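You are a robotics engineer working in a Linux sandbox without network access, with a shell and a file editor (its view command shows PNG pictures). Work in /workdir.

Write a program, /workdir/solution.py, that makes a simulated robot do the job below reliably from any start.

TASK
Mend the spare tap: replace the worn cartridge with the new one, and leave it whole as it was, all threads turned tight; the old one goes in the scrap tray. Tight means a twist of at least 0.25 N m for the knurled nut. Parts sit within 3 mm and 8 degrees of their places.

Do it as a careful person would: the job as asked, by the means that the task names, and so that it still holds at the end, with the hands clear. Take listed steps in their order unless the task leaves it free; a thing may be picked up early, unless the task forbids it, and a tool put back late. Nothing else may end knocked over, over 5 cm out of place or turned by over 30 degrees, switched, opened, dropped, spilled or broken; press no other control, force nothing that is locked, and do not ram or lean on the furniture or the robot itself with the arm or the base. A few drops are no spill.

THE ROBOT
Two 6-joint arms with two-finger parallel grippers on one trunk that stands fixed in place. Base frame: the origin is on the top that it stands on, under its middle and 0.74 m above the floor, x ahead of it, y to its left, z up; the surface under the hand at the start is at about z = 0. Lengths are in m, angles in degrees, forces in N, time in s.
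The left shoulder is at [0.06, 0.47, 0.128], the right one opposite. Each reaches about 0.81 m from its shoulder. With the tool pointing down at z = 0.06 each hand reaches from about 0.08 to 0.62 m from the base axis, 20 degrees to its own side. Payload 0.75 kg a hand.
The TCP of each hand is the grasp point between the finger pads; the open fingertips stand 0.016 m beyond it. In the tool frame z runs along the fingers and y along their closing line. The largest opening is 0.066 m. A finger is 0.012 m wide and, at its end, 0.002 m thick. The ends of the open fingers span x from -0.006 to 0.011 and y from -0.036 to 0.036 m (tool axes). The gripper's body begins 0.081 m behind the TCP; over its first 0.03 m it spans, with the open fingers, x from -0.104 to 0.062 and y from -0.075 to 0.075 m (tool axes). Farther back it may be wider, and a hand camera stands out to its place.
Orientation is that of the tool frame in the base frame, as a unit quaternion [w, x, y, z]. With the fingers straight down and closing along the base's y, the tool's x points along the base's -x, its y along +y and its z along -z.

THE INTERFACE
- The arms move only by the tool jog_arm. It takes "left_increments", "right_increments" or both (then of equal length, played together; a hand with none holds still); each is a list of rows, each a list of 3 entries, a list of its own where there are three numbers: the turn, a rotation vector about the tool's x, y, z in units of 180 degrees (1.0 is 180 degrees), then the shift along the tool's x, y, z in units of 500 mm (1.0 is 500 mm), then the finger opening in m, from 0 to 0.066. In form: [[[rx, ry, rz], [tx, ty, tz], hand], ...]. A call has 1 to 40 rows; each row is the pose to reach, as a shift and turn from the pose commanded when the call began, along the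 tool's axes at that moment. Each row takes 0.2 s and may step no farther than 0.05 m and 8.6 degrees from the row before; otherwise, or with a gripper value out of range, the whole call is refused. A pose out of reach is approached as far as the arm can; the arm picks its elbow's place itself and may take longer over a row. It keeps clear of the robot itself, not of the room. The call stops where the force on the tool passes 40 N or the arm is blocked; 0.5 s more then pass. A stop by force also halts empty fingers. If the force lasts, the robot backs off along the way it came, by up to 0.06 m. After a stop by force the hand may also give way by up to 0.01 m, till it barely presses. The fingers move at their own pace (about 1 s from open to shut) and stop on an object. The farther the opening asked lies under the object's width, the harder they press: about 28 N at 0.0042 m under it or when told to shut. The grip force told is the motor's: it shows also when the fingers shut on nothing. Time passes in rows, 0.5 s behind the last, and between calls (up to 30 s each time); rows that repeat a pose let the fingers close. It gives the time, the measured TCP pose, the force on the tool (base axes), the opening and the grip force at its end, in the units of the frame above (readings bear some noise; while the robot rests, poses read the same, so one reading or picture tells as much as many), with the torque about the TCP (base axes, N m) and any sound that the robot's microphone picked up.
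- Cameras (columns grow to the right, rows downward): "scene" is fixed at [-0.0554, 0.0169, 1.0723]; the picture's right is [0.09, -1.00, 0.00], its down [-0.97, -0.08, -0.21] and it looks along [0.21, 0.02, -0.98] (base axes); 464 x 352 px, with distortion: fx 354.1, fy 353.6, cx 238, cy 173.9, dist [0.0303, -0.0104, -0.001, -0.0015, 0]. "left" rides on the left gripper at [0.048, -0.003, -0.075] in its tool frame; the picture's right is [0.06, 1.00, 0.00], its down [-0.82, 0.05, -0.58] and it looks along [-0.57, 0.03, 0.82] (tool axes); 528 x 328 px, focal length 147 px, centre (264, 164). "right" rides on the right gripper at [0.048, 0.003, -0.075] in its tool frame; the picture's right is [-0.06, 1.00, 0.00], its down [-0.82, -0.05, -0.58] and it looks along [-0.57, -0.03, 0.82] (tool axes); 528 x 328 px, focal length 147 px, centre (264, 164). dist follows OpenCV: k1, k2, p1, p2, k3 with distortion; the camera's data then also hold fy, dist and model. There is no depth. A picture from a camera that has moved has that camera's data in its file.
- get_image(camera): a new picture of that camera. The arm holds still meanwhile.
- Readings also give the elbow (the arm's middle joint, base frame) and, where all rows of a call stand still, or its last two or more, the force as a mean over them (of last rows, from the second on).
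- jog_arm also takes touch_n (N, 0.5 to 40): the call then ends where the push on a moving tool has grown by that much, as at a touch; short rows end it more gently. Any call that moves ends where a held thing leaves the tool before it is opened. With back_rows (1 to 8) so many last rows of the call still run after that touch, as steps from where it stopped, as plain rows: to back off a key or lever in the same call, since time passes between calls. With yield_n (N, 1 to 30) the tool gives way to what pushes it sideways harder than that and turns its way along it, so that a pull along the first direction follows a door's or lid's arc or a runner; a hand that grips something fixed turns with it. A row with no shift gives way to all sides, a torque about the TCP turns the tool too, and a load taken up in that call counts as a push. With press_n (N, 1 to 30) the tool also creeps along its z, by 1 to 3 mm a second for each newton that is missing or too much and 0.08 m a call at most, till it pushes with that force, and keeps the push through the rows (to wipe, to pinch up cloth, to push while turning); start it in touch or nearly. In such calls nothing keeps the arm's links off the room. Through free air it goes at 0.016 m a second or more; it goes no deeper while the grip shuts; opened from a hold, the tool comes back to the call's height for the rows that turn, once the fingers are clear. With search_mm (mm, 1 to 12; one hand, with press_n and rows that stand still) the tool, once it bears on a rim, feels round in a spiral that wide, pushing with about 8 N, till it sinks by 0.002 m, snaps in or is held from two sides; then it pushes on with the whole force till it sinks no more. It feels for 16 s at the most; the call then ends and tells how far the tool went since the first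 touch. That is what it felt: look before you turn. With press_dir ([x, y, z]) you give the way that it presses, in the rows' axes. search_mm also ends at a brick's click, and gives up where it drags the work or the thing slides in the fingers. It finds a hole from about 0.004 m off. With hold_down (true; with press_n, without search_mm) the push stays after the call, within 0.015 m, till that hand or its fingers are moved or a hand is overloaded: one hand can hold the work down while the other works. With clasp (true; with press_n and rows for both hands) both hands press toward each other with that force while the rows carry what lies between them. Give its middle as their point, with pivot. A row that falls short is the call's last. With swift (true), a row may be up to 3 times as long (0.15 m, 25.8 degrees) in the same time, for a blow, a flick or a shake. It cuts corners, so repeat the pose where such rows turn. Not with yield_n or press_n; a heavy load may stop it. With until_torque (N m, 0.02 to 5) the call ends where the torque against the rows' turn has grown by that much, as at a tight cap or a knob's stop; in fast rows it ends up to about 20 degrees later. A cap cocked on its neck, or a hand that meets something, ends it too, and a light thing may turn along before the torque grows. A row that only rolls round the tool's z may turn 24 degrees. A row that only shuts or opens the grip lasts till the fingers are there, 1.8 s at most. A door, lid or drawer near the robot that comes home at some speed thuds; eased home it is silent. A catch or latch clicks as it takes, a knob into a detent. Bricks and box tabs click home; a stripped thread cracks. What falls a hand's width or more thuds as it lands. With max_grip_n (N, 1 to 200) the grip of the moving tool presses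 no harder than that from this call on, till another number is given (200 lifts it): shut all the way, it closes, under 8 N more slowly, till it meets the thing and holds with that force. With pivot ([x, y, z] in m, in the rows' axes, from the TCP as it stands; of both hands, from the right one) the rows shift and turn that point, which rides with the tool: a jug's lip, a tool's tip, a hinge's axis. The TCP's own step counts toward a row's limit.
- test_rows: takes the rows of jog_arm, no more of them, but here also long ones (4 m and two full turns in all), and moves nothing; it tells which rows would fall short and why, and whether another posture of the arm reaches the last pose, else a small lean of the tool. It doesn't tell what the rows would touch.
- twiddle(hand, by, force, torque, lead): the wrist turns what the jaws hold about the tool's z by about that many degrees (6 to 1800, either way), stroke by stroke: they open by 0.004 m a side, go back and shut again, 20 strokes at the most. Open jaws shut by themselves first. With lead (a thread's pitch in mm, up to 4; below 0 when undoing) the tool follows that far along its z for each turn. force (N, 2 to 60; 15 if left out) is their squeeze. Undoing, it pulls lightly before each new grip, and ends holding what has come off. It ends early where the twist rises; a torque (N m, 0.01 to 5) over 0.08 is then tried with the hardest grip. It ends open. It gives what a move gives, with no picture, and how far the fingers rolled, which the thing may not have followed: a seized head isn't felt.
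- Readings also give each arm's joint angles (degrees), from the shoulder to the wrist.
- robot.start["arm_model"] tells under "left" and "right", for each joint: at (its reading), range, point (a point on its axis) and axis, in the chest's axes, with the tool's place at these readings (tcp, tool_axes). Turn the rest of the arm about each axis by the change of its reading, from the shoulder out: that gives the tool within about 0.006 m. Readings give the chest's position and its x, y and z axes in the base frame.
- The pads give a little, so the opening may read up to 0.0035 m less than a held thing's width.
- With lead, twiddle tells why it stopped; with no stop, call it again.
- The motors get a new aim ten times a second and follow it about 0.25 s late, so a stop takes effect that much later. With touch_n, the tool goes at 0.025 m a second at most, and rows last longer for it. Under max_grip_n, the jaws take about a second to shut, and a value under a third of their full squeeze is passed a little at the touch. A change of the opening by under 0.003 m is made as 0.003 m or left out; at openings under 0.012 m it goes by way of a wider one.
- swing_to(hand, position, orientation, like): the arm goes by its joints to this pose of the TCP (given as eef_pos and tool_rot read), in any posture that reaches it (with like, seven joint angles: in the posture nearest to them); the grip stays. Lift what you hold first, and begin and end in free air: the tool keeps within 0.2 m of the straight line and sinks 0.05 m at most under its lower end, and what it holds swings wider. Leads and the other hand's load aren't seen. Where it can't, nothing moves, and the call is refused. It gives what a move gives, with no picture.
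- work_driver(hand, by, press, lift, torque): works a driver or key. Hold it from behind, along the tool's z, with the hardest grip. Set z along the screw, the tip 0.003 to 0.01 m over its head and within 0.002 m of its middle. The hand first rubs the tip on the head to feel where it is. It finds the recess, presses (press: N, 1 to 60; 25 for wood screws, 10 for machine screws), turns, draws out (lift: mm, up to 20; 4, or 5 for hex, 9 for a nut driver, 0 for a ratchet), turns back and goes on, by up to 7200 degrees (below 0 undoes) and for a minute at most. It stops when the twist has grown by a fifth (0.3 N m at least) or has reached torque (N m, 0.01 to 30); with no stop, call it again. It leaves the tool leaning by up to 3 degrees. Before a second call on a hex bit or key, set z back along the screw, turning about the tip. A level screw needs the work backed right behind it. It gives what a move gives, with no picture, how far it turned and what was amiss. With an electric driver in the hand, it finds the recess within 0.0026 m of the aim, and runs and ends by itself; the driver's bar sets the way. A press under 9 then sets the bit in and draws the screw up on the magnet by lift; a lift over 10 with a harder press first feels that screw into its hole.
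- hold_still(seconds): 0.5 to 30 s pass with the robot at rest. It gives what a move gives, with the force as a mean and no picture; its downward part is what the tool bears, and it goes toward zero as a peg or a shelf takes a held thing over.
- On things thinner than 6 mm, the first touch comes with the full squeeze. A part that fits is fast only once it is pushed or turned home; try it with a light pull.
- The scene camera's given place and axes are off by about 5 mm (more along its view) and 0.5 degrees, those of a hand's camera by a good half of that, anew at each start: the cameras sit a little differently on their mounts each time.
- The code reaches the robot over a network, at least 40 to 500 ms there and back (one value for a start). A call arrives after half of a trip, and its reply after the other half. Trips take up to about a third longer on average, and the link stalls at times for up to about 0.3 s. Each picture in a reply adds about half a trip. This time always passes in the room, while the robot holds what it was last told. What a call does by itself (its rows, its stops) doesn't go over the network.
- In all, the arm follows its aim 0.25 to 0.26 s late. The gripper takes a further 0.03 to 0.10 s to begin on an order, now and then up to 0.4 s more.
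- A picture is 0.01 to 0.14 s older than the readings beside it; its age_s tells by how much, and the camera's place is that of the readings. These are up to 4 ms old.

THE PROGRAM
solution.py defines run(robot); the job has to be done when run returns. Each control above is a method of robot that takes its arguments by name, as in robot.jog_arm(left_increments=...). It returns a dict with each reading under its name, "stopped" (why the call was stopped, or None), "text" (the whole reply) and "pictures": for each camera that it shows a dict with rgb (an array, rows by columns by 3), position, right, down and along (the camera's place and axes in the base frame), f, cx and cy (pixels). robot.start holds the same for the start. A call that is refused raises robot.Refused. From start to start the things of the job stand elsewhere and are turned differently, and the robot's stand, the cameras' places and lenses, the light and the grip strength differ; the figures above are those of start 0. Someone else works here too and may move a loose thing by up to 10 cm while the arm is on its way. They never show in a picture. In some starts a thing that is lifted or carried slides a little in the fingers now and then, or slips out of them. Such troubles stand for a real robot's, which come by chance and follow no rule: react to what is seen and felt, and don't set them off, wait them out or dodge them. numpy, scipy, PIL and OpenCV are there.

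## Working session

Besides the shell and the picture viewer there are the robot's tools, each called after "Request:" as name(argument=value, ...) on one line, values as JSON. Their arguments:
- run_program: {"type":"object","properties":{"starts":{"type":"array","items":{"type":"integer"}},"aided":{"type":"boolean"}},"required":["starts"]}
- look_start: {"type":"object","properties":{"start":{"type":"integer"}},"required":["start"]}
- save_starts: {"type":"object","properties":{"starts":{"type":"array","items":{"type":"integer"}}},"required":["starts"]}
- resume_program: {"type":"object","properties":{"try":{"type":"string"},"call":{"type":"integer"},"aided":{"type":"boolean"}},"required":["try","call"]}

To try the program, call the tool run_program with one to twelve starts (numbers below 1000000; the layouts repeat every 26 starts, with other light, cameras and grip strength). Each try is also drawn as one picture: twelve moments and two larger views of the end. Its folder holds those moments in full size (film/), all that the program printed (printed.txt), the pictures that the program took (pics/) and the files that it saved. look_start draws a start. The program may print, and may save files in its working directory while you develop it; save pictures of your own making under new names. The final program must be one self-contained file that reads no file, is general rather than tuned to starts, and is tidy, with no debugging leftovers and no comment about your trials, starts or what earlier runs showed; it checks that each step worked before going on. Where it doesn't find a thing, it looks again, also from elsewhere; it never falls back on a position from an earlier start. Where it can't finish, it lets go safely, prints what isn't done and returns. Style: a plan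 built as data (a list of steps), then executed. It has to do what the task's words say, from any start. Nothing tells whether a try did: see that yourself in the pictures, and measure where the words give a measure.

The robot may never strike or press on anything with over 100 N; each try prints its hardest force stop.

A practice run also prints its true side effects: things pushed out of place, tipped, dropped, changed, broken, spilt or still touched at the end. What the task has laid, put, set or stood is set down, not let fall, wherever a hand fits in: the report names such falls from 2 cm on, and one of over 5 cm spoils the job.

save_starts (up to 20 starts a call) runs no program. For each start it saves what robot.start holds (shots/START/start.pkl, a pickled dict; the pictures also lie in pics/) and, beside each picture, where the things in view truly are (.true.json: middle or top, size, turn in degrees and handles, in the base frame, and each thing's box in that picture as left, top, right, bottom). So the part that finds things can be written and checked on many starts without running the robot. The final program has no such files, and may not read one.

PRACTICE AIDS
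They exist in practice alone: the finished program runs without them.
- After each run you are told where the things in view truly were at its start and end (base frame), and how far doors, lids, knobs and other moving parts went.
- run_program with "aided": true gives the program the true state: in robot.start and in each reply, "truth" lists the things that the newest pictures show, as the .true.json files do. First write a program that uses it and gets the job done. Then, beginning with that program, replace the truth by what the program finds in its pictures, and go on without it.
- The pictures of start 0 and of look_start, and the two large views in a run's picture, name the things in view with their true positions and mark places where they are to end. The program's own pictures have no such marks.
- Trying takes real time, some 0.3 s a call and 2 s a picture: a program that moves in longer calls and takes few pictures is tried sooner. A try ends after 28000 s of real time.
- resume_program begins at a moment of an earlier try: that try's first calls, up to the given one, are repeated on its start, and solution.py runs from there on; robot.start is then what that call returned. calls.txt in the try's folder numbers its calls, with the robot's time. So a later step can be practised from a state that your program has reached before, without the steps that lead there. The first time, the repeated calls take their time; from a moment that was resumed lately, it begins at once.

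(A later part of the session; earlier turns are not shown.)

```bash
cd /workdir; ./lg 042_start159 nut 264 316 | grep -v fit_loose | cut -c1-230
```

```text
 #264 344s r [263.1 -311.2 238.1] yaw 0.2 lean [-0.8 0.3] F [2.9, 2.5, 1.0] Tz -0.01 w 66.0 g 0.0
!! take off the knurled nut: the knurled nut has left the fingers
 > fetch right knurled nut
 > survey knurled nut
 #265 346s r [296.5 -302.2 280.8] yaw -0.4 lean [0.7 -18.2] F [-2.7, -2.3, -2.5] Tz 0.02 w 66.0 g 0.0
 #266 347s r [301.6 -299.0 275.0] yaw -0.2 lean [0.6 -18.1] F [0.3, 0.2, 2.0] Tz 0.05 w 66.0 g 0.0
 #267 look nut [177, -403, 13] y16.0 t0
 < survey (0.22, -0.3) at 267
 likely knurled nut 15 spots 1.2s: 0.69 [169.1 -417.9 14.9] t1; 0.64 [170.6 -409.5 29.7] t89; 0.58 [174.7 -411.4 30.0] t91; 0.54 [168.5 -421.8 9.6] t180; 0.54 [169.9 -416.3 20.6] t179
 > find_loose right knurled nut
 #268 350s r [207.1 -397.1 237.4] yaw 25.9 lean [8.8 -18.4] F [2.0, 1.4, 1.7] Tz -0.01 w 66.0 g 0.1
 #269 352s r [206.6 -401.9 117.7] yaw 25.5 lean [8.2 -17.4] F [-0.3, 0.4, 0.7] Tz -0.01 w 66.0 g 0.1
 #270 look nut [177, -403, 13] y16.0 t0
 likely knurled nut 1 spots 0.6s: 0.65 [180.0 -413.0 20.0] t1; 0.51 [180.1 -413.5 21.5] t178; 0.43 [178.7 -415.8 29.7] t92; 0.40 [179.1 -415.7 25.4] t88; 0.39 [185.0 -413.9 19.6] t90
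 < find_loose 0.69 [180.0 -413.0 20.0] t1; 0.53 [180.1 -413.5 21.5] t178; 0.51 [178.7 -415.8 29.7] t92; 0.46 [185.0 -413.9 19.6] t90; 0.45 [184.6 -414.9 19.8] t90
 > pick knurled nut
 > choose knurled nut
 < choose (Grasp(stage=1, yaw=15, pitch=-20, grip=Grip(height=0.0125, width=0.047)), 0)
 #271 354s r [187.8 -410.8 115.6] yaw 15.2 lean [5.5 -19.3] F [2.6, 1.3, -0.7] Tz 0.04 w 66.0 g 0.0
 #272 355s r [183.1 -413.0 79.2] yaw 15.0 lean [5.3 -19.2] F [-1.1, 0.0, 1.7] Tz 0.0 w 66.0 g 0.1
 #273 look nut [177, -403, 13] y16.0 t0
 > take right knurled nut
 #274 357s r [183.9 -411.3 66.5] yaw 15.0 lean [5.2 -19.2] F [0.8, -0.5, 2.1] Tz 0.0 w 66.0 g 0.1
 #275 358s r [184.0 -410.7 55.5] yaw 14.3 lean [5.2 -19.2] F [-0.7, 0.9, 9.4] Tz -0.08 w 65.6 g 0.1
 #276 359s r [180.3 -412.5 56.5] yaw 14.9 lean [5.5 -20.4] F [0.0, 0.0, -2.1] Tz 0.0 w 66.0 g 0.2
 #277 360s r [183.6 -411.0 63.7] yaw 14.9 lean [5.4 -20.7] F [0.5, 0.6, -2.6] Tz 0.03 w 66.0 g 0.1
 #278 360s r [183.5 -411.0 70.8] yaw 14.9 lean [5.4 -20.5] F [-1.2, 0.1, -2.0] Tz -0.02 w 66.0 g 0.1
 #279 361s r [184.0 -411.0 77.5] yaw 14.9 lean [5.4 -20.5] F [0.5, -0.1, -2.6] Tz -0.03 w 66.0 g 0.1
 #280 363s r [184.4 -411.4 105.3] yaw 14.2 lean [5.2 -19.1] F [0.1, -0.1, -2.7] Tz -0.02 w 66.0 g 0.0
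!! take off the knurled nut: the fingers met something on their way to the knurled nut
 > fetch right knurled nut
 > survey knurled nut
 #281 366s r [299.6 -300.7 285.6] yaw -0.2 lean [1.1 -17.6] F [-2.5, -1.6, -1.8] Tz 0.0 w 66.0 g 0.1
 #282 366s r [300.6 -298.4 274.0] yaw -0.1 lean [0.5 -17.9] F [0.5, 0.3, 1.9] Tz -0.03 w 66.0 g 0.1
 #283 look nut [177, -403, 13] y16.0 t0
 < survey (0.22, -0.3) at 283
 likely knurled nut 14 spots 1.2s: 0.73 [165.6 -416.5 9.7] t0; 0.71 [169.8 -414.9 20.3] t1; 0.61 [169.1 -415.1 19.7] t91; 0.58 [172.2 -414.3 29.6] t89; 0.51 [171.1 -411.5 19.9] t94
 > find_loose right knurled nut
 #284 370s r [203.6 -395.5 238.4] yaw 26.9 lean [9.1 -18.1] F [2.3, 0.5, 1.0] Tz 0.03 w 66.0 g 0.0
 #285 372s r [201.3 -398.5 118.0] yaw 27.0 lean [8.6 -17.5] F [0.0, -0.1, 1.4] Tz -0.02 w 66.0 g 0.1
 #286 look nut [177, -403, 13] y16.0 t0
 likely knurled nut 1 spots 0.6s: 0.70 [179.3 -411.2 10.1] t0; 0.52 [180.8 -413.1 19.3] t179; 0.50 [184.5 -415.5 25.0] t89; 0.47 [185.3 -414.5 25.1] t92
 < find_loose 0.72 [179.3 -411.2 10.1] t0; 0.53 [185.3 -414.5 25.1] t92; 0.53 [184.5 -415.5 25.0] t89; 0.51 [180.8 -413.1 19.3] t179
 > pick knurled nut
 > choose knurled nut
 < choose (Grasp(stage=1, yaw=45, pitch=-20, grip=Grip(height=0.0125, width=0.047)), 0)
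 #287 374s r [185.0 -407.0 115.6] yaw 44.7 lean [14.3 -14.3] F [2.3, -0.1, -0.1] Tz -0.01 w 66.0 g 0.0
 #288 375s r [182.4 -408.3 93.1] yaw 45.0 lean [14.3 -14.3] F [-0.4, 0.5, 2.1] Tz -0.02 w 66.0 g 0.0 ["right hand out of reach, approached as far as the arm can: row 2 (row 2: the arm would meet the robot's body; short by 0.025 m 
!! take off the knurled nut: the right arm did not get to where it was sent
 > fetch right knurled nut
 > survey knurled nut
 #289 378s r [298.3 -301.0 277.5] yaw 0.5 lean [1.4 -18.4] F [-2.4, -1.3, -2.4] Tz -0.01 w 66.0 g 0.0
 #290 379s r [301.7 -298.5 273.1] yaw -0.5 lean [0.8 -18.0] F [1.7, 0.4, 2.1] Tz 0.03 w 66.0 g 0.0
 #291 look nut [177, -403, 13] y16.0 t0
 < survey (0.22, -0.3) at 291
 likely knurled nut 15 spots 1.3s: 0.70 [165.5 -416.0 9.8] t1; 0.63 [171.8 -414.1 29.7] t89; 0.58 [173.7 -411.0 29.8] t91; 0.56 [170.4 -411.7 19.4] t93; 0.54 [174.2 -410.4 30.4] t92
 > find_loose right knurled nut
 #292 383s r [203.6 -395.1 239.1] yaw 26.9 lean [8.8 -18.4] F [1.7, 1.8, 1.3] Tz 0.02 w 66.0 g 0.1
 #293 384s r [201.8 -399.2 117.2] yaw 27.1 lean [8.8 -17.3] F [0.0, -0.3, 2.5] Tz -0.01 w 66.0 g 0.1
 #294 look nut [177, -403, 13] y16.0 t0
 likely knurled nut 1 spots 0.6s: 0.66 [180.3 -412.7 18.9] t1; 0.53 [180.3 -413.1 16.9] t180; 0.51 [176.6 -415.0 25.2] t92; 0.46 [183.6 -416.0 20.5] t91; 0.46 [184.1 -415.0 24.9] t88
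 < find_loose 0.67 [180.3 -412.7 18.9] t1; 0.56 [176.6 -415.0 25.2] t92; 0.53 [184.1 -415.0 24.9] t88; 0.52 [180.3 -413.1 16.9] t180; 0.45 [177.8 -412.8 24.8] t89
 > pick knurled nut
 > choose knurled nut
 < choose (Grasp(stage=1, yaw=45, pitch=-20, grip=Grip(height=0.0125, width=0.047)), 0)
 #295 387s r [186.3 -408.0 114.3] yaw 45.0 lean [14.2 -14.4] F [2.2, 1.5, -0.8] Tz -0.01 w 66.0 g 0.0
 #296 388s r [183.5 -409.3 92.0] yaw 45.1 lean [14.4 -14.0] F [-0.5, -0.2, 1.8] Tz -0.06 w 66.0 g 0.1 ["right hand out of reach, approached as far as the arm can: row 2 (row 2: the arm would meet the robot's body; short by 0.015 m
 #297 look nut [177, -403, 13] y16.0 t0
 > take right knurled nut
 #298 390s r [185.8 -406.3 80.7] yaw 45.1 lean [14.3 -13.9] F [0.6, -0.3, 1.4] Tz -0.03 w 66.0 g 0.0
 #299 391s r [185.3 -405.2 68.3] yaw 45.1 lean [14.4 -14.0] F [0.5, 0.9, 2.0] Tz 0.0 w 66.0 g 0.0
 #300 392s r [186.3 -404.4 56.8] yaw 44.7 lean [13.9 -14.1] F [0.8, -0.5, 2.1] Tz 0.01 w 66.0 g 0.0
 #301 392s r [185.2 -404.5 45.6] yaw 44.3 lean [14.0 -14.3] F [-1.9, 1.2, 6.3] Tz -0.04 w 65.6 g 0.1
 #302 393s r [182.9 -405.9 47.2] yaw 44.7 lean [14.5 -14.8] F [-0.3, -0.3, -2.0] Tz 0.01 w 66.0 g 0.0
 #303 394s r [183.7 -405.8 53.5] yaw 45.0 lean [14.7 -14.9] F [-0.1, 0.5, -2.8] Tz 0.03 w 66.0 g 0.0
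 #304 395s r [185.5 -405.3 60.4] yaw 45.0 lean [14.8 -14.9] F [-0.5, 0.5, -3.2] Tz 0.01 w 66.0 g 0.1
 #305 396s r [185.2 -405.5 67.8] yaw 45.0 lean [14.8 -14.9] F [0.5, 0.8, -3.0] Tz 0.0 w 66.0 g 0.1
 #306 397s r [185.6 -404.4 95.2] yaw 44.5 lean [14.3 -14.4] F [0.2, -0.6, -3.2] Tz 0.01 w 66.0 g 0.0
!! take off the knurled nut: the fingers met something on their way to the knurled nut
 > fetch right knurled nut
 > survey knurled nut
 #307 400s r [298.8 -301.4 284.9] yaw 0.4 lean [0.5 -17.7] F [-2.3, -2.3, -1.7] Tz 0.0 w 66.0 g 0.0
 #308 401s r [301.7 -299.7 275.5] yaw -0.4 lean [0.4 -18.1] F [0.0, -0.9, 1.3] Tz -0.03 w 66.0 g 0.2
 #309 look nut [177, -403, 13] y16.0 t0
 < survey (0.22, -0.3) at 309
 likely knurled nut 12 spots 0.9s: 0.72 [167.1 -415.9 14.5] t1; 0.65 [168.9 -417.4 19.6] t89; 0.57 [172.8 -410.2 24.8] t93; 0.56 [170.8 -414.7 20.0] t93; 0.52 [168.1 -420.8 9.6] t179
 > find_loose right knurled nut
 #310 404s r [204.5 -395.4 237.9] yaw 26.8 lean [9.3 -18.5] F [2.0, 2.0, 0.9] Tz 0.05 w 66.0 g 0.1
 #311 406s r [204.9 -398.1 117.8] yaw 26.7 lean [8.8 -17.1] F [0.6, 0.1, 2.7] Tz -0.01 w 66.0 g 0.1
 #312 look nut [177, -403, 13] y16.0 t0
 likely knurled nut 1 spots 0.6s: 0.55 [178.7 -411.5 10.7] t0; 0.47 [176.3 -414.3 25.4] t88; 0.47 [180.4 -413.2 16.9] t178; 0.47 [180.3 -414.9 24.7] t91; 0.46 [177.9 -414.6 24.2] t92
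 < find_loose 0.63 [178.7 -411.5 10.7] t0; 0.49 [180.3 -414.9 24.7] t91; 0.49 [177.9 -414.6 24.2] t92; 0.48 [176.3 -414.3 25.4] t88; 0.48 [176.5 -414.7 29.4] t91
 > pick knurled nut
 > choose knurled nut
 < choose (Grasp(stage=1, yaw=-120, pitch=20, grip=Grip(height=0.0125, width=0.047)), 0)
 #313 413s r [187.0 -404.3 238.8] yaw -119.9 lean [16.9 -9.8] F [0.2, -0.2, 1.1] Tz 0.03 w 66.0 g 0.1
 #314 414s r [179.9 -410.1 104.3] yaw -119.7 lean [17.4 -10.1] F [-0.2, 0.4, 1.5] Tz -0.02 w 66.0 g 0.0 ["right hand out of reach, approached as far as the arm can: row 5 (row 5: the arm would meet the robot's body; short by 0.007
!! take off the knurled nut: the right arm did not get to where it was sent
 > fetch right knurled nut
 > survey knurled nut
 #315 419s r [299.6 -301.1 276.5] yaw -0.9 lean [1.5 -18.4] F [-3.0, -1.5, -1.8] Tz 0.0 w 66.0 g 0.1
 #316 420s r [301.5 -299.0 273.3] yaw 0.3 lean [0.8 -18.2] F [0.9, 0.9, 1.9] Tz -0.01 w 66.0 g 0.0
```

```bash
cd /workdir && W=190 ./lv 042_start152 ring 780 880 | grep -v 'fit_loose\|0 spots' | head -70; grep -o '#[0-9]* look.*' runs/042_start152/log.txt | grep 'ring' | sed 's/ look.*\(ring [^;]*\).*/ \1/' | awk '$1>"#779" || length($1)>4' | uniq -f1 | head -20
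```

```text
!! put on the limiter ring: the limiter ring has left the fingers
 > take_hanging right limiter ring
 #783 look ring [222, -75, 24] y-74 t0
 fit_hanging 0.55 [241 -33 145]
 < take_hanging False
 #786 look ring [222, -75, 24] y-74 t0
 < survey (0.22, -0.1) at 786
 likely limiter ring 16 spots 0.4s: 0.68 [233 -72 16] t90; 0.68 [233 -72 16] t90; 0.58 [228 -84 21] t89; 0.57 [228 -84 21] t91; 0.53 [226 -84 11] t91
 #789 look ring [222, -75, 24] y-74 t0
 likely limiter ring 1 spots 0.1s: 0.54 [224 -80 24] t2; 0.44 [226 -88 33] t89; 0.44 [216 -86 28] t90; 0.42 [234 -77 29] t90; 0.36 [222 -88 28] t87
 < find_loose 0.47 [224 -80 24] t2; 0.47 [226 -88 33] t89; 0.45 [234 -77 29] t90; 0.43 [216 -86 28] t90; 0.42 [222 -88 28] t87
 #792 look 
 < survey (0.34, -0.1) at 792
 likely limiter ring 3 spots 0.1s: 0.23 [263 -123 33] t90; 0.21 [261 -121 21] t90; 0.17 [262 -123 23] t0; 0.00 [267 -134 1] t0; 0.00 [220 -312 1] t0
 #797 look 
 < survey (0.22, 0.1) at 797
 likely limiter ring 9 spots 0.3s: 0.35 [137 346 16] t90; 0.31 [241 179 6] t0; 0.31 [267 227 21] t90; 0.30 [138 347 5] t0; 0.30 [148 352 10] t91
 #802 look ring [222, -75, 24] y-74 t0
 < survey (0.1, -0.1) at 802
 likely limiter ring 17 spots 0.3s: 0.50 [174 -302 5] t0; 0.50 [225 -79 6] t0; 0.46 [225 -80 23] t0; 0.44 [81 -192 21] t89; 0.41 [171 -293 20] t90
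 #807 look ring [222, -75, 24] y-74 t0
 < survey (0.34, 0.1) at 807
 likely limiter ring 2 spots 0.1s: 0.26 [253 202 16] t90; 0.00 [249 210 1] t0; 0.00 [246 322 1] t0; 0.00 [276 310 11] t90; 0.00 [251 333 11] t90
 #810 look ring [222, -75, 24] y-74 t0
 < survey (0.1, 0.1) at 810
 likely limiter ring 5 spots 0.1s: 0.34 [79 197 16] t90; 0.27 [79 235 6] t0; 0.25 [175 113 1] t0; 0.00 [158 119 1] t0; 0.00 [68 178 1] t0
 #815 look ring [222, -75, 24] y-74 t0
 < survey (0.22, -0.3) at 815
 #818 look 
 < survey (0.34, -0.3) at 818
 #821 look 
 < survey (0.1, -0.3) at 821
 likely limiter ring 11 spots 0.2s: 0.34 [79 -194 10] t0; 0.30 [73 -205 11] t0; 0.00 [169 -286 1] t0; 0.00 [219 -51 1] t0; 0.00 [218 -63 18] t0
 #826 look 
 < survey (0.22, 0.3) at 826
 #829 look 
 < survey (0.34, 0.3) at 829
 #832 look 
 < survey (0.1, 0.3) at 832
 likely limiter ring 13 spots 0.2s: 0.47 [66 185 21] t90; 0.40 [71 198 21] t90; 0.38 [73 209 16] t90; 0.37 [281 288 11] t91; 0.32 [269 290 10] t0
 #837 look 
 < survey (0.46, -0.45) at 837
 likely limiter ring 8 spots 0.2s: 0.48 [545 -569 16] t90; 0.39 [393 -540 21] t91; 0.29 [398 -541 16] t90; 0.26 [506 -445 10] t0; 0.26 [382 -433 11] t0
 #842 look 
 < survey (0.46, 0.45) at 842
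 #847 look 
 likely limiter ring 1 spots 0.2s: 0.47 [343 -485 16] t88; 0.45 [346 -487 16] t91; 0.35 [361 -509 0] t0; 0.26 [348 -518 11] t91; 0.08 [362 -528 11] t90
 < find_loose None
 #850 look 
 likely limiter ring 1 spots 0.2s: 0.23 [571 -540 21] t90; 0.21 [577 -543 11] t90; 0.20 [580 -544 1] t0; 0.19 [570 -539 21] t90; 0.12 [558 -573 21] t90
 < find_loose None
 #853 look ring [222, -75, 24] y-74 t0
 likely limiter ring 1 spots 0.2s: 0.65 [92 -194 11] t93; 0.61 [103 -183 16] t92; 0.53 [95 -187 11] t91; 0.47 [99 -195 6] t1; 0.40 [99 -183 21] t90
 < find_loose 0.50 [103 -183 16] t92; 0.49 [92 -194 11] t93; 0.45 [99 -195 6] t1; 0.44 [95 -187 11] t91; 0.39 [99 -183 21] t90
 #856 look ring [222, -75, 24] y-74 t0
 likely limiter ring 1 spots 0.2s: 0.46 [153 -300 21] t91; 0.43 [180 -298 11] t91; 0.40 [172 -301 16] t90; 0.36 [176 -296 1] t1; 0.27 [165 -299 11] t89
 < find_loose 0.43 [153 -300 21] t91; 0.37 [172 -301 16] t90; 0.31 [165 -299 11] t89; 0.29 [176 -296 1] t1; 0.27 [180 -298 11] t91
 #859 look 
 likely limiter ring 1 spots 0.2s: 0.42 [397 -508 11] t90; 0.39 [452 -516 11] t90; 0.38 [452 -517 16] t90; 0.28 [409 -510 11] t0; 0.19 [401 -538 21] t90
 < find_loose None
 #862 look 
 likely limiter ring 1 spots 0.2s: 0.43 [356 -505 21] t91; 0.42 [361 -519 16] t89; 0.40 [312 -511 16] t90; 0.37 [353 -513 11] t90; 0.28 [363 -508 6] t0
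 < find_loose None
 > take_hanging right limiter ring
 #865 look ring [222, -75, 24] y-74 t0
 fit_hanging 0.49 [236 -34 146]
 < take_hanging False
 < choose (Grasp(stage=2, yaw=180, pitch=0, grip=Grip(height=0.004, width=0.028)), 0)
 #868 look ring [222, -75, 24] y-74 t0
 < choose (Grasp(stage=2, yaw=180, pitch=0, grip=Grip(height=0.004, width=0.028)), 0)
#783 ring [222, -75, 24] y-74.0 t0
#1420 ring [225, -75, 24] y-74.0 t0
#1424 ring [445, -354, 53] y2.0 t2
#1444 ring [442, -354, 4] y1.0 t0
```

```bash
cd /workdir && ls && grep -n "def pick" -A90 src/f_job.py | head -200
```

```text
__pycache__
build.sh
dev
ed.py
ev
final.sh
lg
lv
pics
runs
shots
solution.py
solution_040.py
src
src_v020
src_v030
src_v033
src_v034
src_v035
src_v036
src_v037
src_v039
src_v040
src_v041
src_v042
start0
tmp
389:    def pick(self, sight, part):
390-        """Takes a loose part. A second look, from over the grasp, settles how it rests."""
391-        arm = sight.arm
392-        self.clear(self.other(arm))
393-        for looks in 1, 2, 3:
394-            place, least = sight.fits[0].pose, READY
395-            self.places[part.name] = place
396-            if part is NEW and tilt_of(place) < 10:
397-                rib = self.find_rib(sight)
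398-                place, least = (place, UPRIGHT) if rib is None else (rib, READY)
399-            grasp, tightness = self.choose(sight, part, place, least)
400-            hard = tightness > 1 or sight.fits[0].support < CLEAR or self.failed_at(place)
401-            if hard and part.name not in self.resting:
402-                self.make_room(arm, part, place)
403-            if not grasp:
404-                self.failures += [place] * 2
405-                raise Trouble(f'there is no way to take the {part.name}')
406-            tool, arm.opening = tool_for(part, place, grasp), opening_for(grasp.grip.width)
407-            top = carried(place, corners_of(part.solids))[:, 2].max()
408-            arm.travel(raised(tool, top + .044), tightness > 0)
409-            view = arm.look()
410-            relief = self.leave_out(view, part)
411-            again = [fit_loose(view, fit.pose, part, .016) for fit in sight.fits]
412-            fits = [Fit((looks * old.support + new.support) / (looks + 1), new.pose)
413-                    for old, new in zip(sight.fits, again)]
414-            sight = Sight(arm, view, relief, ranked(fits))
415-            if sight.fits[0] is fits[0]:
416-                break
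417-        if sight.fits[0] is not fits[0] or again[0].support < SURE:
418-            self.failures += [tool] * 2
419-            raise Trouble(f'the {part.name} is not as it seemed')
420-        yaw = yaw_of(place if part is NEW else fits[0].pose) if part.keyed else grasp.yaw
421-        place = self.grounded(view, part, fits[0].pose, yaw) if tilt_of(place) < 10 else fits[0].pose
422-        self.take(arm, part, place, tool_for(part, place, grasp), grasp.grip, .02 * is_low(part, place))
423-        arm.ready = grasp.stage == READY
424-        arm.move(shift(z=APPROACH) @ arm.pose, pace=.012)
425-
426-    def grounded(self, view, part, place, yaw):
427-        """A standing part's pose. The ground tells its height better than a picture; a tall one may be in a tray."""
428-        rise = min((height - place[2, 3] for height in self.floor(place[:3, 3], .01)), key=abs)
429-        rise = rise if is_low(part, place) else max(rise + .003, 0)
430-        return standing(along_sight(view, place, rise * (abs(rise) < .012))[:3, 3], yaw)
431-
432-    def hand_for(self, arm, part, place):
433-        """This arm, unless only the other one could take a part there."""
434-        relief = Relief(self.things(part), self.bare)
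435-        return next((hand for hand in (arm, self.other(arm)) if any(self.feasible(hand, part, place, relief))), arm)
436-
437-    def fetch(self, arm, part):
438-        """Takes a loose part in some way: from where it was left, from the tap, or from elsewhere on the table."""
439-        if self.holder:
440-            self.park(arm)
441-        last = self.places[part.name]
442-        if part.name in self.resting and len(self.failed_at(last)) < 3:
443-            sight = self.find_loose(self.hand_for(arm, part, last), part, last)
444-            if sight and sight.fits[0].support > CERTAIN and rests_alike(sight.fits[0].pose, last):
445-                return self.pick(sight, part)
446-        self.resting.discard(part.name)
447-        if apart(last, self.tap) < .1 and self.take_hanging(arm, part, CLEAR, 1):
448-            return None
449-        seen, sights = [], []
450-        for guess, changes in self.clues(part):
451-            if len(self.failed_at(guess)) < 4 and all(apart(guess, place) > .025 for place in seen):
452-                seen.append(guess)
453-                if sight := self.find_loose(self.hand_for(arm, part, guess), part, guess, changes):
454-                    sights.append(sight)
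455-                    if sight.fits[0].support > CLEAR:
456-                        return self.pick(sight, part)
457-        if self.take_hanging(arm, part, CERTAIN, 3):
458-            return None
459-        if not sights:
460-            self.failures.clear()
461-            raise Trouble(f'the {part.name} is not to be seen')
462-        return self.pick(max(sights, key=lambda sight: sight.fits[0].support), part)
463-
464-    def obtain(self, arm, part):
465-        """Gets a loose part into this hand as it is needed; till then it is set down and taken anew."""
466-        for _ in range(8):
467-            if arm.part and arm.part.name == part.name and arm.ready:
468-                return
469-            if self.holder:
470-                self.park(arm)
471-            if arm.leaning or arm is not self.eye:
472-                self.see_tap(arm, *self.approach(arm, part))
473-            self.fetch(arm, part)
474-        raise Trouble(f'the {part.name} cannot be taken as it has to be held')
475-
476-    # -------------------------------------------- setting down
477-
478-    def release(self, arm, height=HOVER):
479-        arm.ease()
```

```bash
cd /workdir && cat final.sh && cat ed.py && wc -l src/*.py && diff -rq src src_v042; cat tmp/z7.py
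```

```text
#!/bin/bash
cd /workdir; cat src/*.py | python3 -c "
import sys,re
s=sys.stdin.read()
s=re.sub(r'\n+(# -{64} )',r'\n\n\n\1',s)
open('solution.py','w').write(s.rstrip()+'\n')"; python3 -m py_compile solution.py; wc -l solution.py
def edit(p,*pairs):
    p='/workdir/src/'+p if '/' not in p else p
    s=open(p).read()
    for a,b in pairs:
        assert s.count(a)==1,(s.count(a),a)
        s=s.replace(a,b)
    open(p,'w').write(s)
def between(p,a,b,new):
    p='/workdir/src/'+p
    s=open(p).read(); assert s.count(a)==1,(s.count(a),a); i=s.index(a); j=s.index(b,i+1) if b else len(s)
    open(p,'w').write(s[:i]+new+s[j:])
  108 src/a_head.py
  161 src/b_models.py
  441 src/c_vision.py
  231 src/d_arm.py
   93 src/e_grasps.py
  771 src/f_job.py
 1805 total
__name__='lib'; exec(open('/workdir/tmp/y6.py').read())
d='/workdir/runs/038_start120/'
for n in 137,196:
    v=load(d+'v%03d.pkl'%n); tap=v.d['state']['tap']; t0=time.time(); f=fit_hanging(v,tap@shift(z=DOME.seat),DOME)
    print('%.2f'%f.support,middle_of(DOME,f.pose)*1000,tilt_of(f.pose),heading(f.pose[:3,2]),tap[:3,3]*1000,time.time()-t0)
# leave_out on the last pictures of every try
for d in sorted(glob.glob('/workdir/runs/038_*/')):
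    t0=time.time()
    for f in sorted(glob.glob(d+'v*.pkl'))[-3:]:
        v=load(f); job=job_at(v,int(d.split('start')[1][:-1]),d); job.leave_out(v,HANDLE)
    print('%.1f'%(time.time()-t0),end=' ')
# close looks
class Stop(Exception): pass
for d,n,part,p in (('038_start126',267,NUT,(.315,-.157,.002)),('037_start105',418,WORN,(.346,-.204,.002)),('038_start118',183,RING,(.389,-.19,.002)),('037_start112',368,WORN,(.057,-.059,.002))):
    d='/workdir/runs/'+d+'/'; v=load(d+'v%03d.pkl'%n); job=job_at(v,int(d.split('start')[1][:-1]),d); job.clear=lambda a:None
    def tr(t): print(t[:3,3]*1000,'pitch',tilt_of(t@turn((180,0,0))),'yaw',heading(t[:3,1])-90); raise Stop
    job.right.travel=tr
    try: job.look_closely(job.right,part,np.array(p))
    except Stop: pass
```

```bash
cd /workdir && sed -n 1,390p src/f_job.py
```

```text
# ---------------------------------------------------------------- the job

Mark = namedtuple('Mark', 'name tint size height yaws least')
PLATE = Mark('tap', (5, 0, 0, 0, -1.1), (.12, .15), .015, range(-42, 43, 6), .15)
SCRAP = Mark('scrap tray', (0, 5, 0, 0, -.5), (.13, .11), .015, range(-45, 46, 15), .3)
FRESH = Mark('new cartridge', (5, 0, 0, 0, -1.5), (.03, .03), .02, [0], .15)
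Sight = namedtuple('Sight', 'arm view relief fits')
HOVER = .228
LIKELY, SURE, CERTAIN, CLEAR = .25, .4, .52, .6  # shares of a model's edges that are found in the picture
TIGHT = .46  # N m: the twist asked for, the wrist's own friction and a margin
STROKE = 300
THREAD = 900  # a nut that stops after less of a turn is not down on the cartridge
NUDGES = .0015 * np.array([(0, 0), (1, 0), (-1, 0), (0, 1), (0, -1)])
OUTLOOKS = {(x, y): shift(ahead, y, .27) @ pointing_down(0, pitch)  # by the spot that each shows best
            for y in (-.3, -.1, .1, .3) for x, ahead, pitch in ((.34, .36, 0), (.22, .3, -14), (.1, .22, -28))}
OUTLOOKS.update({(.46, y): shift(.48, y, .27) @ pointing_down() for y in (-.45, .45)})
TILES = TABLE[8:205:17, 24:420:17].reshape(-1, 3)
TILE = TABLE[:17:2, :17:2].reshape(-1, 3) - TABLE[8, 8] + UP * .01


class Job:
    """What is known of the tap and the loose things, and the steps of the repair."""

    def __init__(self, robot):
        self.left, self.right = Arm(robot, 'left'), Arm(robot, 'right')
        self.refusal = robot.Refused
        self.main = self.right  # the arm that works on the tap
        self.eye = None  # the arm that has last measured it
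        self.mounted = [WORN] + STACK
        self.tap = self.leaflet = None
        self.bare = np.zeros(TABLE.shape[:2], bool)
        self.before = {}  # the picture from each outlook before the work began
        self.places = {}  # the last known pose of each loose part
        self.resting = set()  # those that should still rest as they were left
        self.failures = []  # the tool's poses in the grasps that have failed since the last good one
        self.turned = 0

    # -------------------------------------------- the room

    @property
    def holder(self):
        return next((arm for arm in (self.left, self.right) if arm.part), None)

    def other(self, arm):
        return self.left if arm is self.right else self.right

    def nearer(self, place):
        return self.left if place[1, 3] > 0 else self.right

    def clear(self, arm):
        """Takes a hand out of the way."""
        home = shift(.3, .39 * arm.outward, .28) @ pointing_down()
        if np.linalg.norm((home - arm.pose)[:3, 3]) > .03:
            arm.travel(home)

    def things(self, but=None):
        """The poses and solids of all that is known to stand on the table."""
        loose = [(place, PARTS[name].solids) for name, place in self.places.items() if not but or name != but.name]
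        return [(np.eye(4), TRUNK), (self.tap, tap_model(self.mounted)), (self.leaflet, LEAFLET)] + loose

    def floor(self, point, doubt=0.):
        """The heights that the ground may have round a point: the table's, or that of the tap's plate."""
        outside = (abs(carried(inverse(self.tap), point)) - BODY[0].corners.max(0))[:2].max()
        return [.002] * int(outside >= -doubt) + [PLATE_TOP] * int(outside < doubt)

    def leave(self, part, place):
        self.places[part.name] = place
        self.resting.add(part.name)

    def failed_at(self, place):
        return [tool for tool in self.failures if apart(tool, place) < .035]

    def stretch(self, arm, yaw=None):
        """The hand's yaw against the tap, and how far it has to swing its fingers ahead to reach over it."""
        yaw = heading(self.tap[:3, 3] - arm.shoulder) - yaw_of(self.tap) if yaw is None else yaw
        for pitch in range(0, 55, 5):
            if arm.shortfall(raised(self.tap @ pointing_down(yaw, pitch), CRUISE + .01)) is None:
                return yaw, pitch
        raise Trouble(f'the tap is out of the {arm.side} arm\'s reach')

    def approach(self, arm, part):
        """The hand's yaw and pitch at the tap for a part."""
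        return self.stretch(arm, -90) if part is NEW else self.stretch(arm) if part is WORN else (0, 0)

    # -------------------------------------------- looking at the tap and the table

    def look(self, arm, fresh=False):
        """Takes a picture; a part in the fingers is measured in it, and then left out."""
        view = arm.look()
        if arm.part:
            found = fit_held(view, arm.pose, arm.hold, arm.part, fresh)
            if found.support > LIKELY:
                arm.hold = found.pose
            view.hide(arm.pose @ arm.hold, arm.part.solids)
        return view

    def look_from(self, arm, x, y, z, pitch=0.):
        self.clear(self.other(arm))
        arm.travel(arm.within(shift(x, y, z) @ pointing_down(0, pitch)))
        return self.look(arm)

    def sightings(self, mark, outlooks):
        """Looks for a patch of colour from one outlook after the other."""
        for arm, x, y in outlooks:
            view = self.look_from(arm, x, y, .27, -8)
            if mark is not PLATE:
                view.hide(self.tap, [Solid('plate', box((-.08, .08), (-.095, .095), (0, .02)))] + BODY[1:])
            found = view.patch(mark.tint, mark.size, mark.height, mark.yaws)
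            if found.support > mark.least:
                yield found.pose

    def find_tap(self):
        outlooks = [(self.right, .28, -.12), (self.left, .28, .12), (self.right, .2, -.22), (self.left, .36, .16)]
        for guess in self.sightings(PLATE, outlooks):
            arm = self.nearer(guess)
            view = self.look_from(arm, *guess[:2, 3], .25)
            found = fit_tap(view, guess, self.mounted, .05, np.arange(-48, 49, 6) - yaw_of(guess))
            if found.support > SURE:
                self.tap = arm.straighten(found.pose)
                self.main = self.nearer(self.tap)
                return
        raise Trouble('the tap is not to be seen')

    def over_tap(self, arm, yaw=0., pitch=0.):
        """Brings a hand to where its camera shows the whole tap."""
        self.clear(self.other(arm))
        hover = arm.within(raised(self.tap @ turn(UP * yaw) @ shift(-.004 * pitch) @ pointing_down(0, pitch), HOVER))
        change = inverse(hover) @ arm.pose
        if np.linalg.norm(change[:3, 3]) > .008 or np.linalg.norm(turn_of(change)) > 2:
            arm.travel(hover)

    def see_tap(self, arm, yaw=0., pitch=0.):
        """Measures the tap, and the hand's lean by it; gives the picture."""
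        reaches = iter([.012, .03, .12])
        reach = next(reaches)
        for _ in range(6):
            self.over_tap(arm, yaw, pitch)
            view = self.look(arm)
            guess, rise = (self.tap, .004) if arm.level is None else (raised(self.tap, arm.level), .0002)
            leans = (-5, 0, 5) if arm.leaning else (0,)
            found = best(fit_tap(view, turn((x, y, 0), arm.pose[:3, 3]) @ guess, self.mounted, reach,
                                 range(-30, 31, 6) if reach > .1 else (0,), rise) for x in leans for y in leans)
            if found.support < CERTAIN:
                reach = next(reaches, reach)
                continue
            before, self.tap = self.tap, arm.straighten(found.pose)
            view.camera, self.eye = arm.pose @ arm.mount, arm
            if abs(self.tap[1, 3]) > .04:
                self.main = self.nearer(self.tap)
            if apart(before, self.tap) < .012 and not arm.leaning:
                return view
            reach = .012
        raise Trouble('the tap does not look as it should')

    def find_leaflet(self):
        for ahead, pitch in (.02, 25), (.05, 15), (-.02, 35):
            view = self.look_from(self.main, self.tap[0, 3] + ahead, self.tap[1, 3], .26, pitch)
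            view.hide(self.tap, tap_model(self.mounted))
            support, self.leaflet = fit_leaflet(view, self.tap)
            if support > SURE:
                return
        raise Trouble('the leaflet is not to be seen')

    def map_table(self, arm=None, outlooks=((.24, .25, -8), (.35, .29, 0))):
        arm = arm or self.main
        for x, y, pitch in outlooks:
            view = self.look_from(arm, x, y * arm.outward, .28, pitch)
            view.hide(self.tap, tap_model(self.mounted))
            self.bare |= view.wood()

    def survey(self, outlook, but=None):
        """The picture from an outlook, with the joints always set alike, and without the known things."""
        place = OUTLOOKS[outlook]
        arm = self.nearer(place)
        self.clear(self.other(arm))
        arm.opening = OPEN
        arm.travel(pose(arm.lean @ place[:3, :3], place[:3, 3]))
        view = arm.look()
        self.leave_out(view, but)
        return view

    def note_table(self):
        arm = self.other(self.main)
        self.see_tap(arm, *self.stretch(arm))
        for outlook in sorted(OUTLOOKS, key=lambda outlook: outlook[1] * self.main.outward):
            self.before[outlook] = self.survey(outlook)
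        self.see_tap(self.main)

    def find_tray(self):
        arm = self.right
        for tray in self.sightings(SCRAP, [(arm, .21, -.24), (arm, .28, -.3), (arm, .26, -.14)]):
            return tray
        raise Trouble('the scrap tray is not to be seen')

    def find_new(self):
        arm = self.left
        for guess in self.sightings(FRESH, [(arm, .22, .2), (arm, .2, .12), (arm, .24, .3)]):
            if sight := self.find_loose(arm, NEW, guess):
                self.leave(NEW, sight.fits[0].pose)
                return
        raise Trouble('the new cartridge is not to be seen')

    # -------------------------------------------- looking for a part

    def leave_out(self, view, part):
        """Leaves all known things but this part out of a picture; gives their relief as the picture places them."""
        things = []
        for place, solids in self.things(part):
            found = view.slide(place, solids, .024)
            things.append((found.pose if found.support > .33 else place, solids))
        for place, solids in things:
            view.hide(place, [solid for solid in solids if solid.name != 'plate'], border=3)
        if part and part is not WASHER:
            view.hide(things[1][0], PLATE_EDGES, border=3)
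        return Relief(things, self.bare | view.wood())

    def look_closely(self, arm, part, point, yaw=None):
        """Takes a picture of a point of the ground from as near as the hand gets with nothing in the way."""
        def hindrance(tool):
            sight = np.linspace(point + UP * .012, (tool @ arm.mount)[:3, 3], 40)
            return relief.tightness(*arm.outlines(tool, OPEN)), relief.tightness(sight) > 2

        self.clear(self.other(arm))
        relief = Relief(self.things(part), self.bare)
        to_tap, outward = self.tap[:3, 3] - point, heading(point - arm.shoulder)
        if yaw is None:
            yaw = heading(to_tap) if np.linalg.norm(to_tap) < .12 else 0
        tools = [shift(*point) @ pointing_down(*angles) @ shift(z=-distance) for distance in (.12, .15, .18, .21)
                 for angles in ((yaw, 0), (yaw, 20), (outward, 20), (outward, 40), (outward, -20))]
        arm.opening = OPEN
        arm.travel(min([*filter(arm.reaches, tools), arm.above(tools[0])], key=hindrance))
        return arm.look()

    def find_loose(self, arm, part, guess, changes=None):
        """Looks whether a part is near a place, and how it may rest there; gives None if it is not.

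        What it seems to be has to show in a picture of the table's changes too, if there is one.
        """
        def support(fit):
            if changes:
                other = fit_loose(changes, fit.pose, part, .025)
                return (fit.support + other.support * changes.novelty(other.pose, part.solids)) / 2
            return fit.support - .2 * (not rests_alike(fit.pose, guess))

        middle = middle_of(part, guess)
        spots = [np.array([*middle[:2], height]) for height in self.floor(middle, .02)]
        view = self.look_closely(arm, part, spots[0])
        relief = self.leave_out(view, part)
        fits = ranked(Fit(support(fit), fit.pose) for fit in likely_poses(view, spots, part, .03)[:8])
        return Sight(arm, view, relief, fits[:5]) if fits[0].support > SURE else None

    def clues(self, part):
        """Where a part seems to be, the near places first; each with the picture of changes that shows it."""
        last = self.places[part.name][:2, 3]
        doubtful = []
        for outlook in sorted(OUTLOOKS, key=lambda outlook: math.dist(outlook, last)):
            view = self.survey(outlook, part)
            if part is WASHER:  # it is too like the tap's plate to show there as a change
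                spots = carried(self.tap, box((-.05, 0, .05), (-.05, 0, .05), [PLATE_TOP]))
                yield from ((place, None) for support, place in likely_poses(view, spots, part, .027)
                            if support > CLEAR and not is_lying(place))
            view.keep_changes(self.before[outlook], part is NEW)
            tiles = [tile for tile in TILES if math.dist(tile[:2], outlook) < .28 and len(view.tints(tile + TILE)) > 3]
            spots = [tile + UP * height for tile in tiles for height in self.floor(tile, .03)]
            fits = ranked(Fit(support * view.novelty(place, part.solids), place)
                          for support, place in likely_poses(view, spots, part, .027))[:5]
            yield from ((place, view) for support, place in fits if support > CERTAIN)
            doubtful += [Fit(support, (place, view)) for support, place in fits if LIKELY < support <= CERTAIN]
        yield from (clue for _, clue in ranked(doubtful)[:12])

    def take_hanging(self, arm, part, least, tries):
        """Takes a part from the tap if it seems to have fallen on to it; tells whether it has."""
        if len(self.failed_at(self.tap)) >= tries:
            return False
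        self.over_tap(arm, *self.approach(arm, part))
        view = arm.look()
        support, place = fit_hanging(view, self.tap @ shift(z=part.seat), part)
        if support < least or part is WASHER and not has_washer(view, place, self.tap):
            return False
        self.pull(arm, part, place)
        return True

    def find_rib(self, sight):
        """The pose of the standing new cartridge by its rib, which is looked for from several sides; or None."""
        view, place = sight.view, sight.fits[0].pose
        for yaw in -30, -120, 60, None:
            rib = rib_of(view, place)
            if rib.support > .1:
                return rib.pose
            if yaw is not None:
                view = self.look_closely(sight.arm, NEW, place[:3, 3], yaw)
                place = fit_loose(view, place, NEW, .012).pose
        return None

    # -------------------------------------------- taking

    def take(self, arm, part, place, tool, grip, feel=0.):
        """Comes down on a part and grips it; with feel, the fingertips first find what it stands on."""
        self.failures.append(tool)
        if arm.lower(tool, feel):
            if arm.height > tool[2, 3] + .005 + feel / 3:
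                arm.rise(arm.height + .05)
                raise Trouble(f'the fingers met something on their way to the {part.name}')
            place = shift(z=arm.height - tool[2, 3]) @ place
            arm.ease()
        opening = arm.opening
        arm.grip(0.)
        if abs(arm.width - grip.width + .001) > .002:
            arm.grip(max(opening_for(arm.width), opening))
            arm.rise(arm.height + .05)
            raise Trouble(f'the fingers did not get the {part.name}')
        arm.part, arm.hold, arm.span = part, pinched(inverse(arm.pose) @ place, grip), arm.width
        self.places.pop(part.name, None)
        self.resting.discard(part.name)
        self.failures.clear()
        self.look(arm, True)
        return place

    def pull(self, arm, part, place):
        """Lifts a part off the tap; gives where it was found. A thin part that hangs high is gripped deep."""
        yaw, pitch = self.approach(arm, part)
        feel = .006 * (part is RING)
        deeper = np.clip((place - self.tap)[2, 3] - part.seat, 0, .004) * (part.height < .01)
        yaw += yaw_of(place if part.keyed else self.tap)
        askew = tilt_of(place) > 15 and not part.keyed and part is not WORN
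        if askew:  # the fingers close along the line that it has tipped about
            yaw += (heading(place[:3, 2]) - yaw + 90) % 180 - 90
        tool = holding(carried(place, UP * part.grip.height) - UP * deeper, yaw, pitch)
        arm.opening = .037 if feel and not askew else opening_for(part.grip.width)
        if askew or part is HANDLE and abs(wrapped(yaw - yaw_of(self.tap))) > 10 or apart(tool, arm.pose) > .015:
            arm.travel(raised(tool, max(HOVER, tool[2, 3] + .03)))
        place = self.take(arm, part, place, tool, part.grip, feel)
        arm.ready = part is WORN or tilt_of(place) < 8 and not (part.keyed and place[2, 3] > part.seat + .01)
        if self.mounted and self.mounted[-1].name == part.name:
            self.mounted.pop()
        if not arm.rise(HOVER + .01, part.entry):
            arm.lower(tool, .005)
            self.release(arm)
            self.mounted.append(PARTS[part.name])
            raise Trouble(f'the {part.name} does not come off')
        return place

    def feasible(self, arm, part, place, relief, stage=OVERTURNED):
        """The grasps up to this stage that an arm can make: the cost of each, how tight it is, and the tool's pose."""
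        for cost, grasp in grasps(part, place, self.approach(arm, part) if part is NEW else (0, 0)):
            tool, width = tool_for(part, place, grasp), grasp.grip.width
            if grasp.stage <= stage and arm.reaches(tool) and arm.reaches(shift(z=APPROACH) @ tool):
                tightness = relief.tightness(*arm.outlines(tool, width, opening_for(width)))
                if tightness < len(Relief.MARGINS):
                    yield cost, tightness, grasp, tool

    def choose(self, sight, part, place, least):
        """The best grasp from the least stage on, and how tight it is. The fingers want even ground to come down on."""
        arm, view = sight.arm, copy.deepcopy(sight.view)
        view.hide(place, part.solids)
        lowest = carried(place, corners_of(part.solids))[:, 2].min()
        around = view.tints(np.vstack([circle(part.waists[0].width / 2 + gap, lowest) for gap in (.008, .016, .024)])
                            + middle_of(part, place) * [1, 1, 0])
        options = []
        for cost, tightness, grasp, tool in self.feasible(arm, part, place, sight.relief):
            across = np.outer([-1, 1], grasp.grip.width / 2 + np.arange(.004, .026, .003))
            landing = box(np.linspace(-.012, .012, 7), across.flat, [0])
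            tints = view.tints(carried(standing([*carried(tool, PAD)[:2], lowest], heading(tool[:3, 1]) + 90), landing))
            clutter = np.sum(~alike(tints - np.median(around, 0))) / len(landing) if len(around) else 0
            failed = sum(np.linalg.norm(turn_of(inverse(tool) @ other)) < 25 for other in self.failed_at(tool))
            tips = carried(tool, blades(opening_for(grasp.grip.width)))
            off_plate = is_low(part, place) and max(self.floor(tip)[0] for tip in tips[:12]) < lowest - .012
            cost += (0, 10, 40, 150)[tightness] + 150 * sight.relief.crowding(tips, lowest) + 60 * off_plate
            cost += 400 * max(clutter - .06, 0) * (tool[2, 3] < lowest + .045) + 40 * failed
            if grasp.stage >= least:
                options.append((cost, grasp, tightness))
        return min(options)[1:] if options else (None, len(Relief.MARGINS))

    def make_room(self, arm, part, place):
        """Moves aside a parked part that hems in the part at place."""
        def gap(other):
            outline = carried(self.places[other.name], corners_of(other.solids))
            return np.linalg.norm((outline - middle)[:, :2], axis=1).min()

        middle = middle_of(part, place) * [1, 1, 0]
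        nearest = min((other for other in STACK if other.name in self.resting - {part.name}), key=gap, default=None)
        if nearest and gap(nearest) < part.waists[0].width / 2 + .03:
            self.fetch(arm, nearest)
            self.bare &= np.linalg.norm(TABLE - middle, axis=-1) > .08
            self.park(arm)
            raise Trouble(f'the {part.name} was hemmed in')

    def pick(self, sight, part):
        """Takes a loose part. A second look, from over the grasp, settles how it rests."""
```

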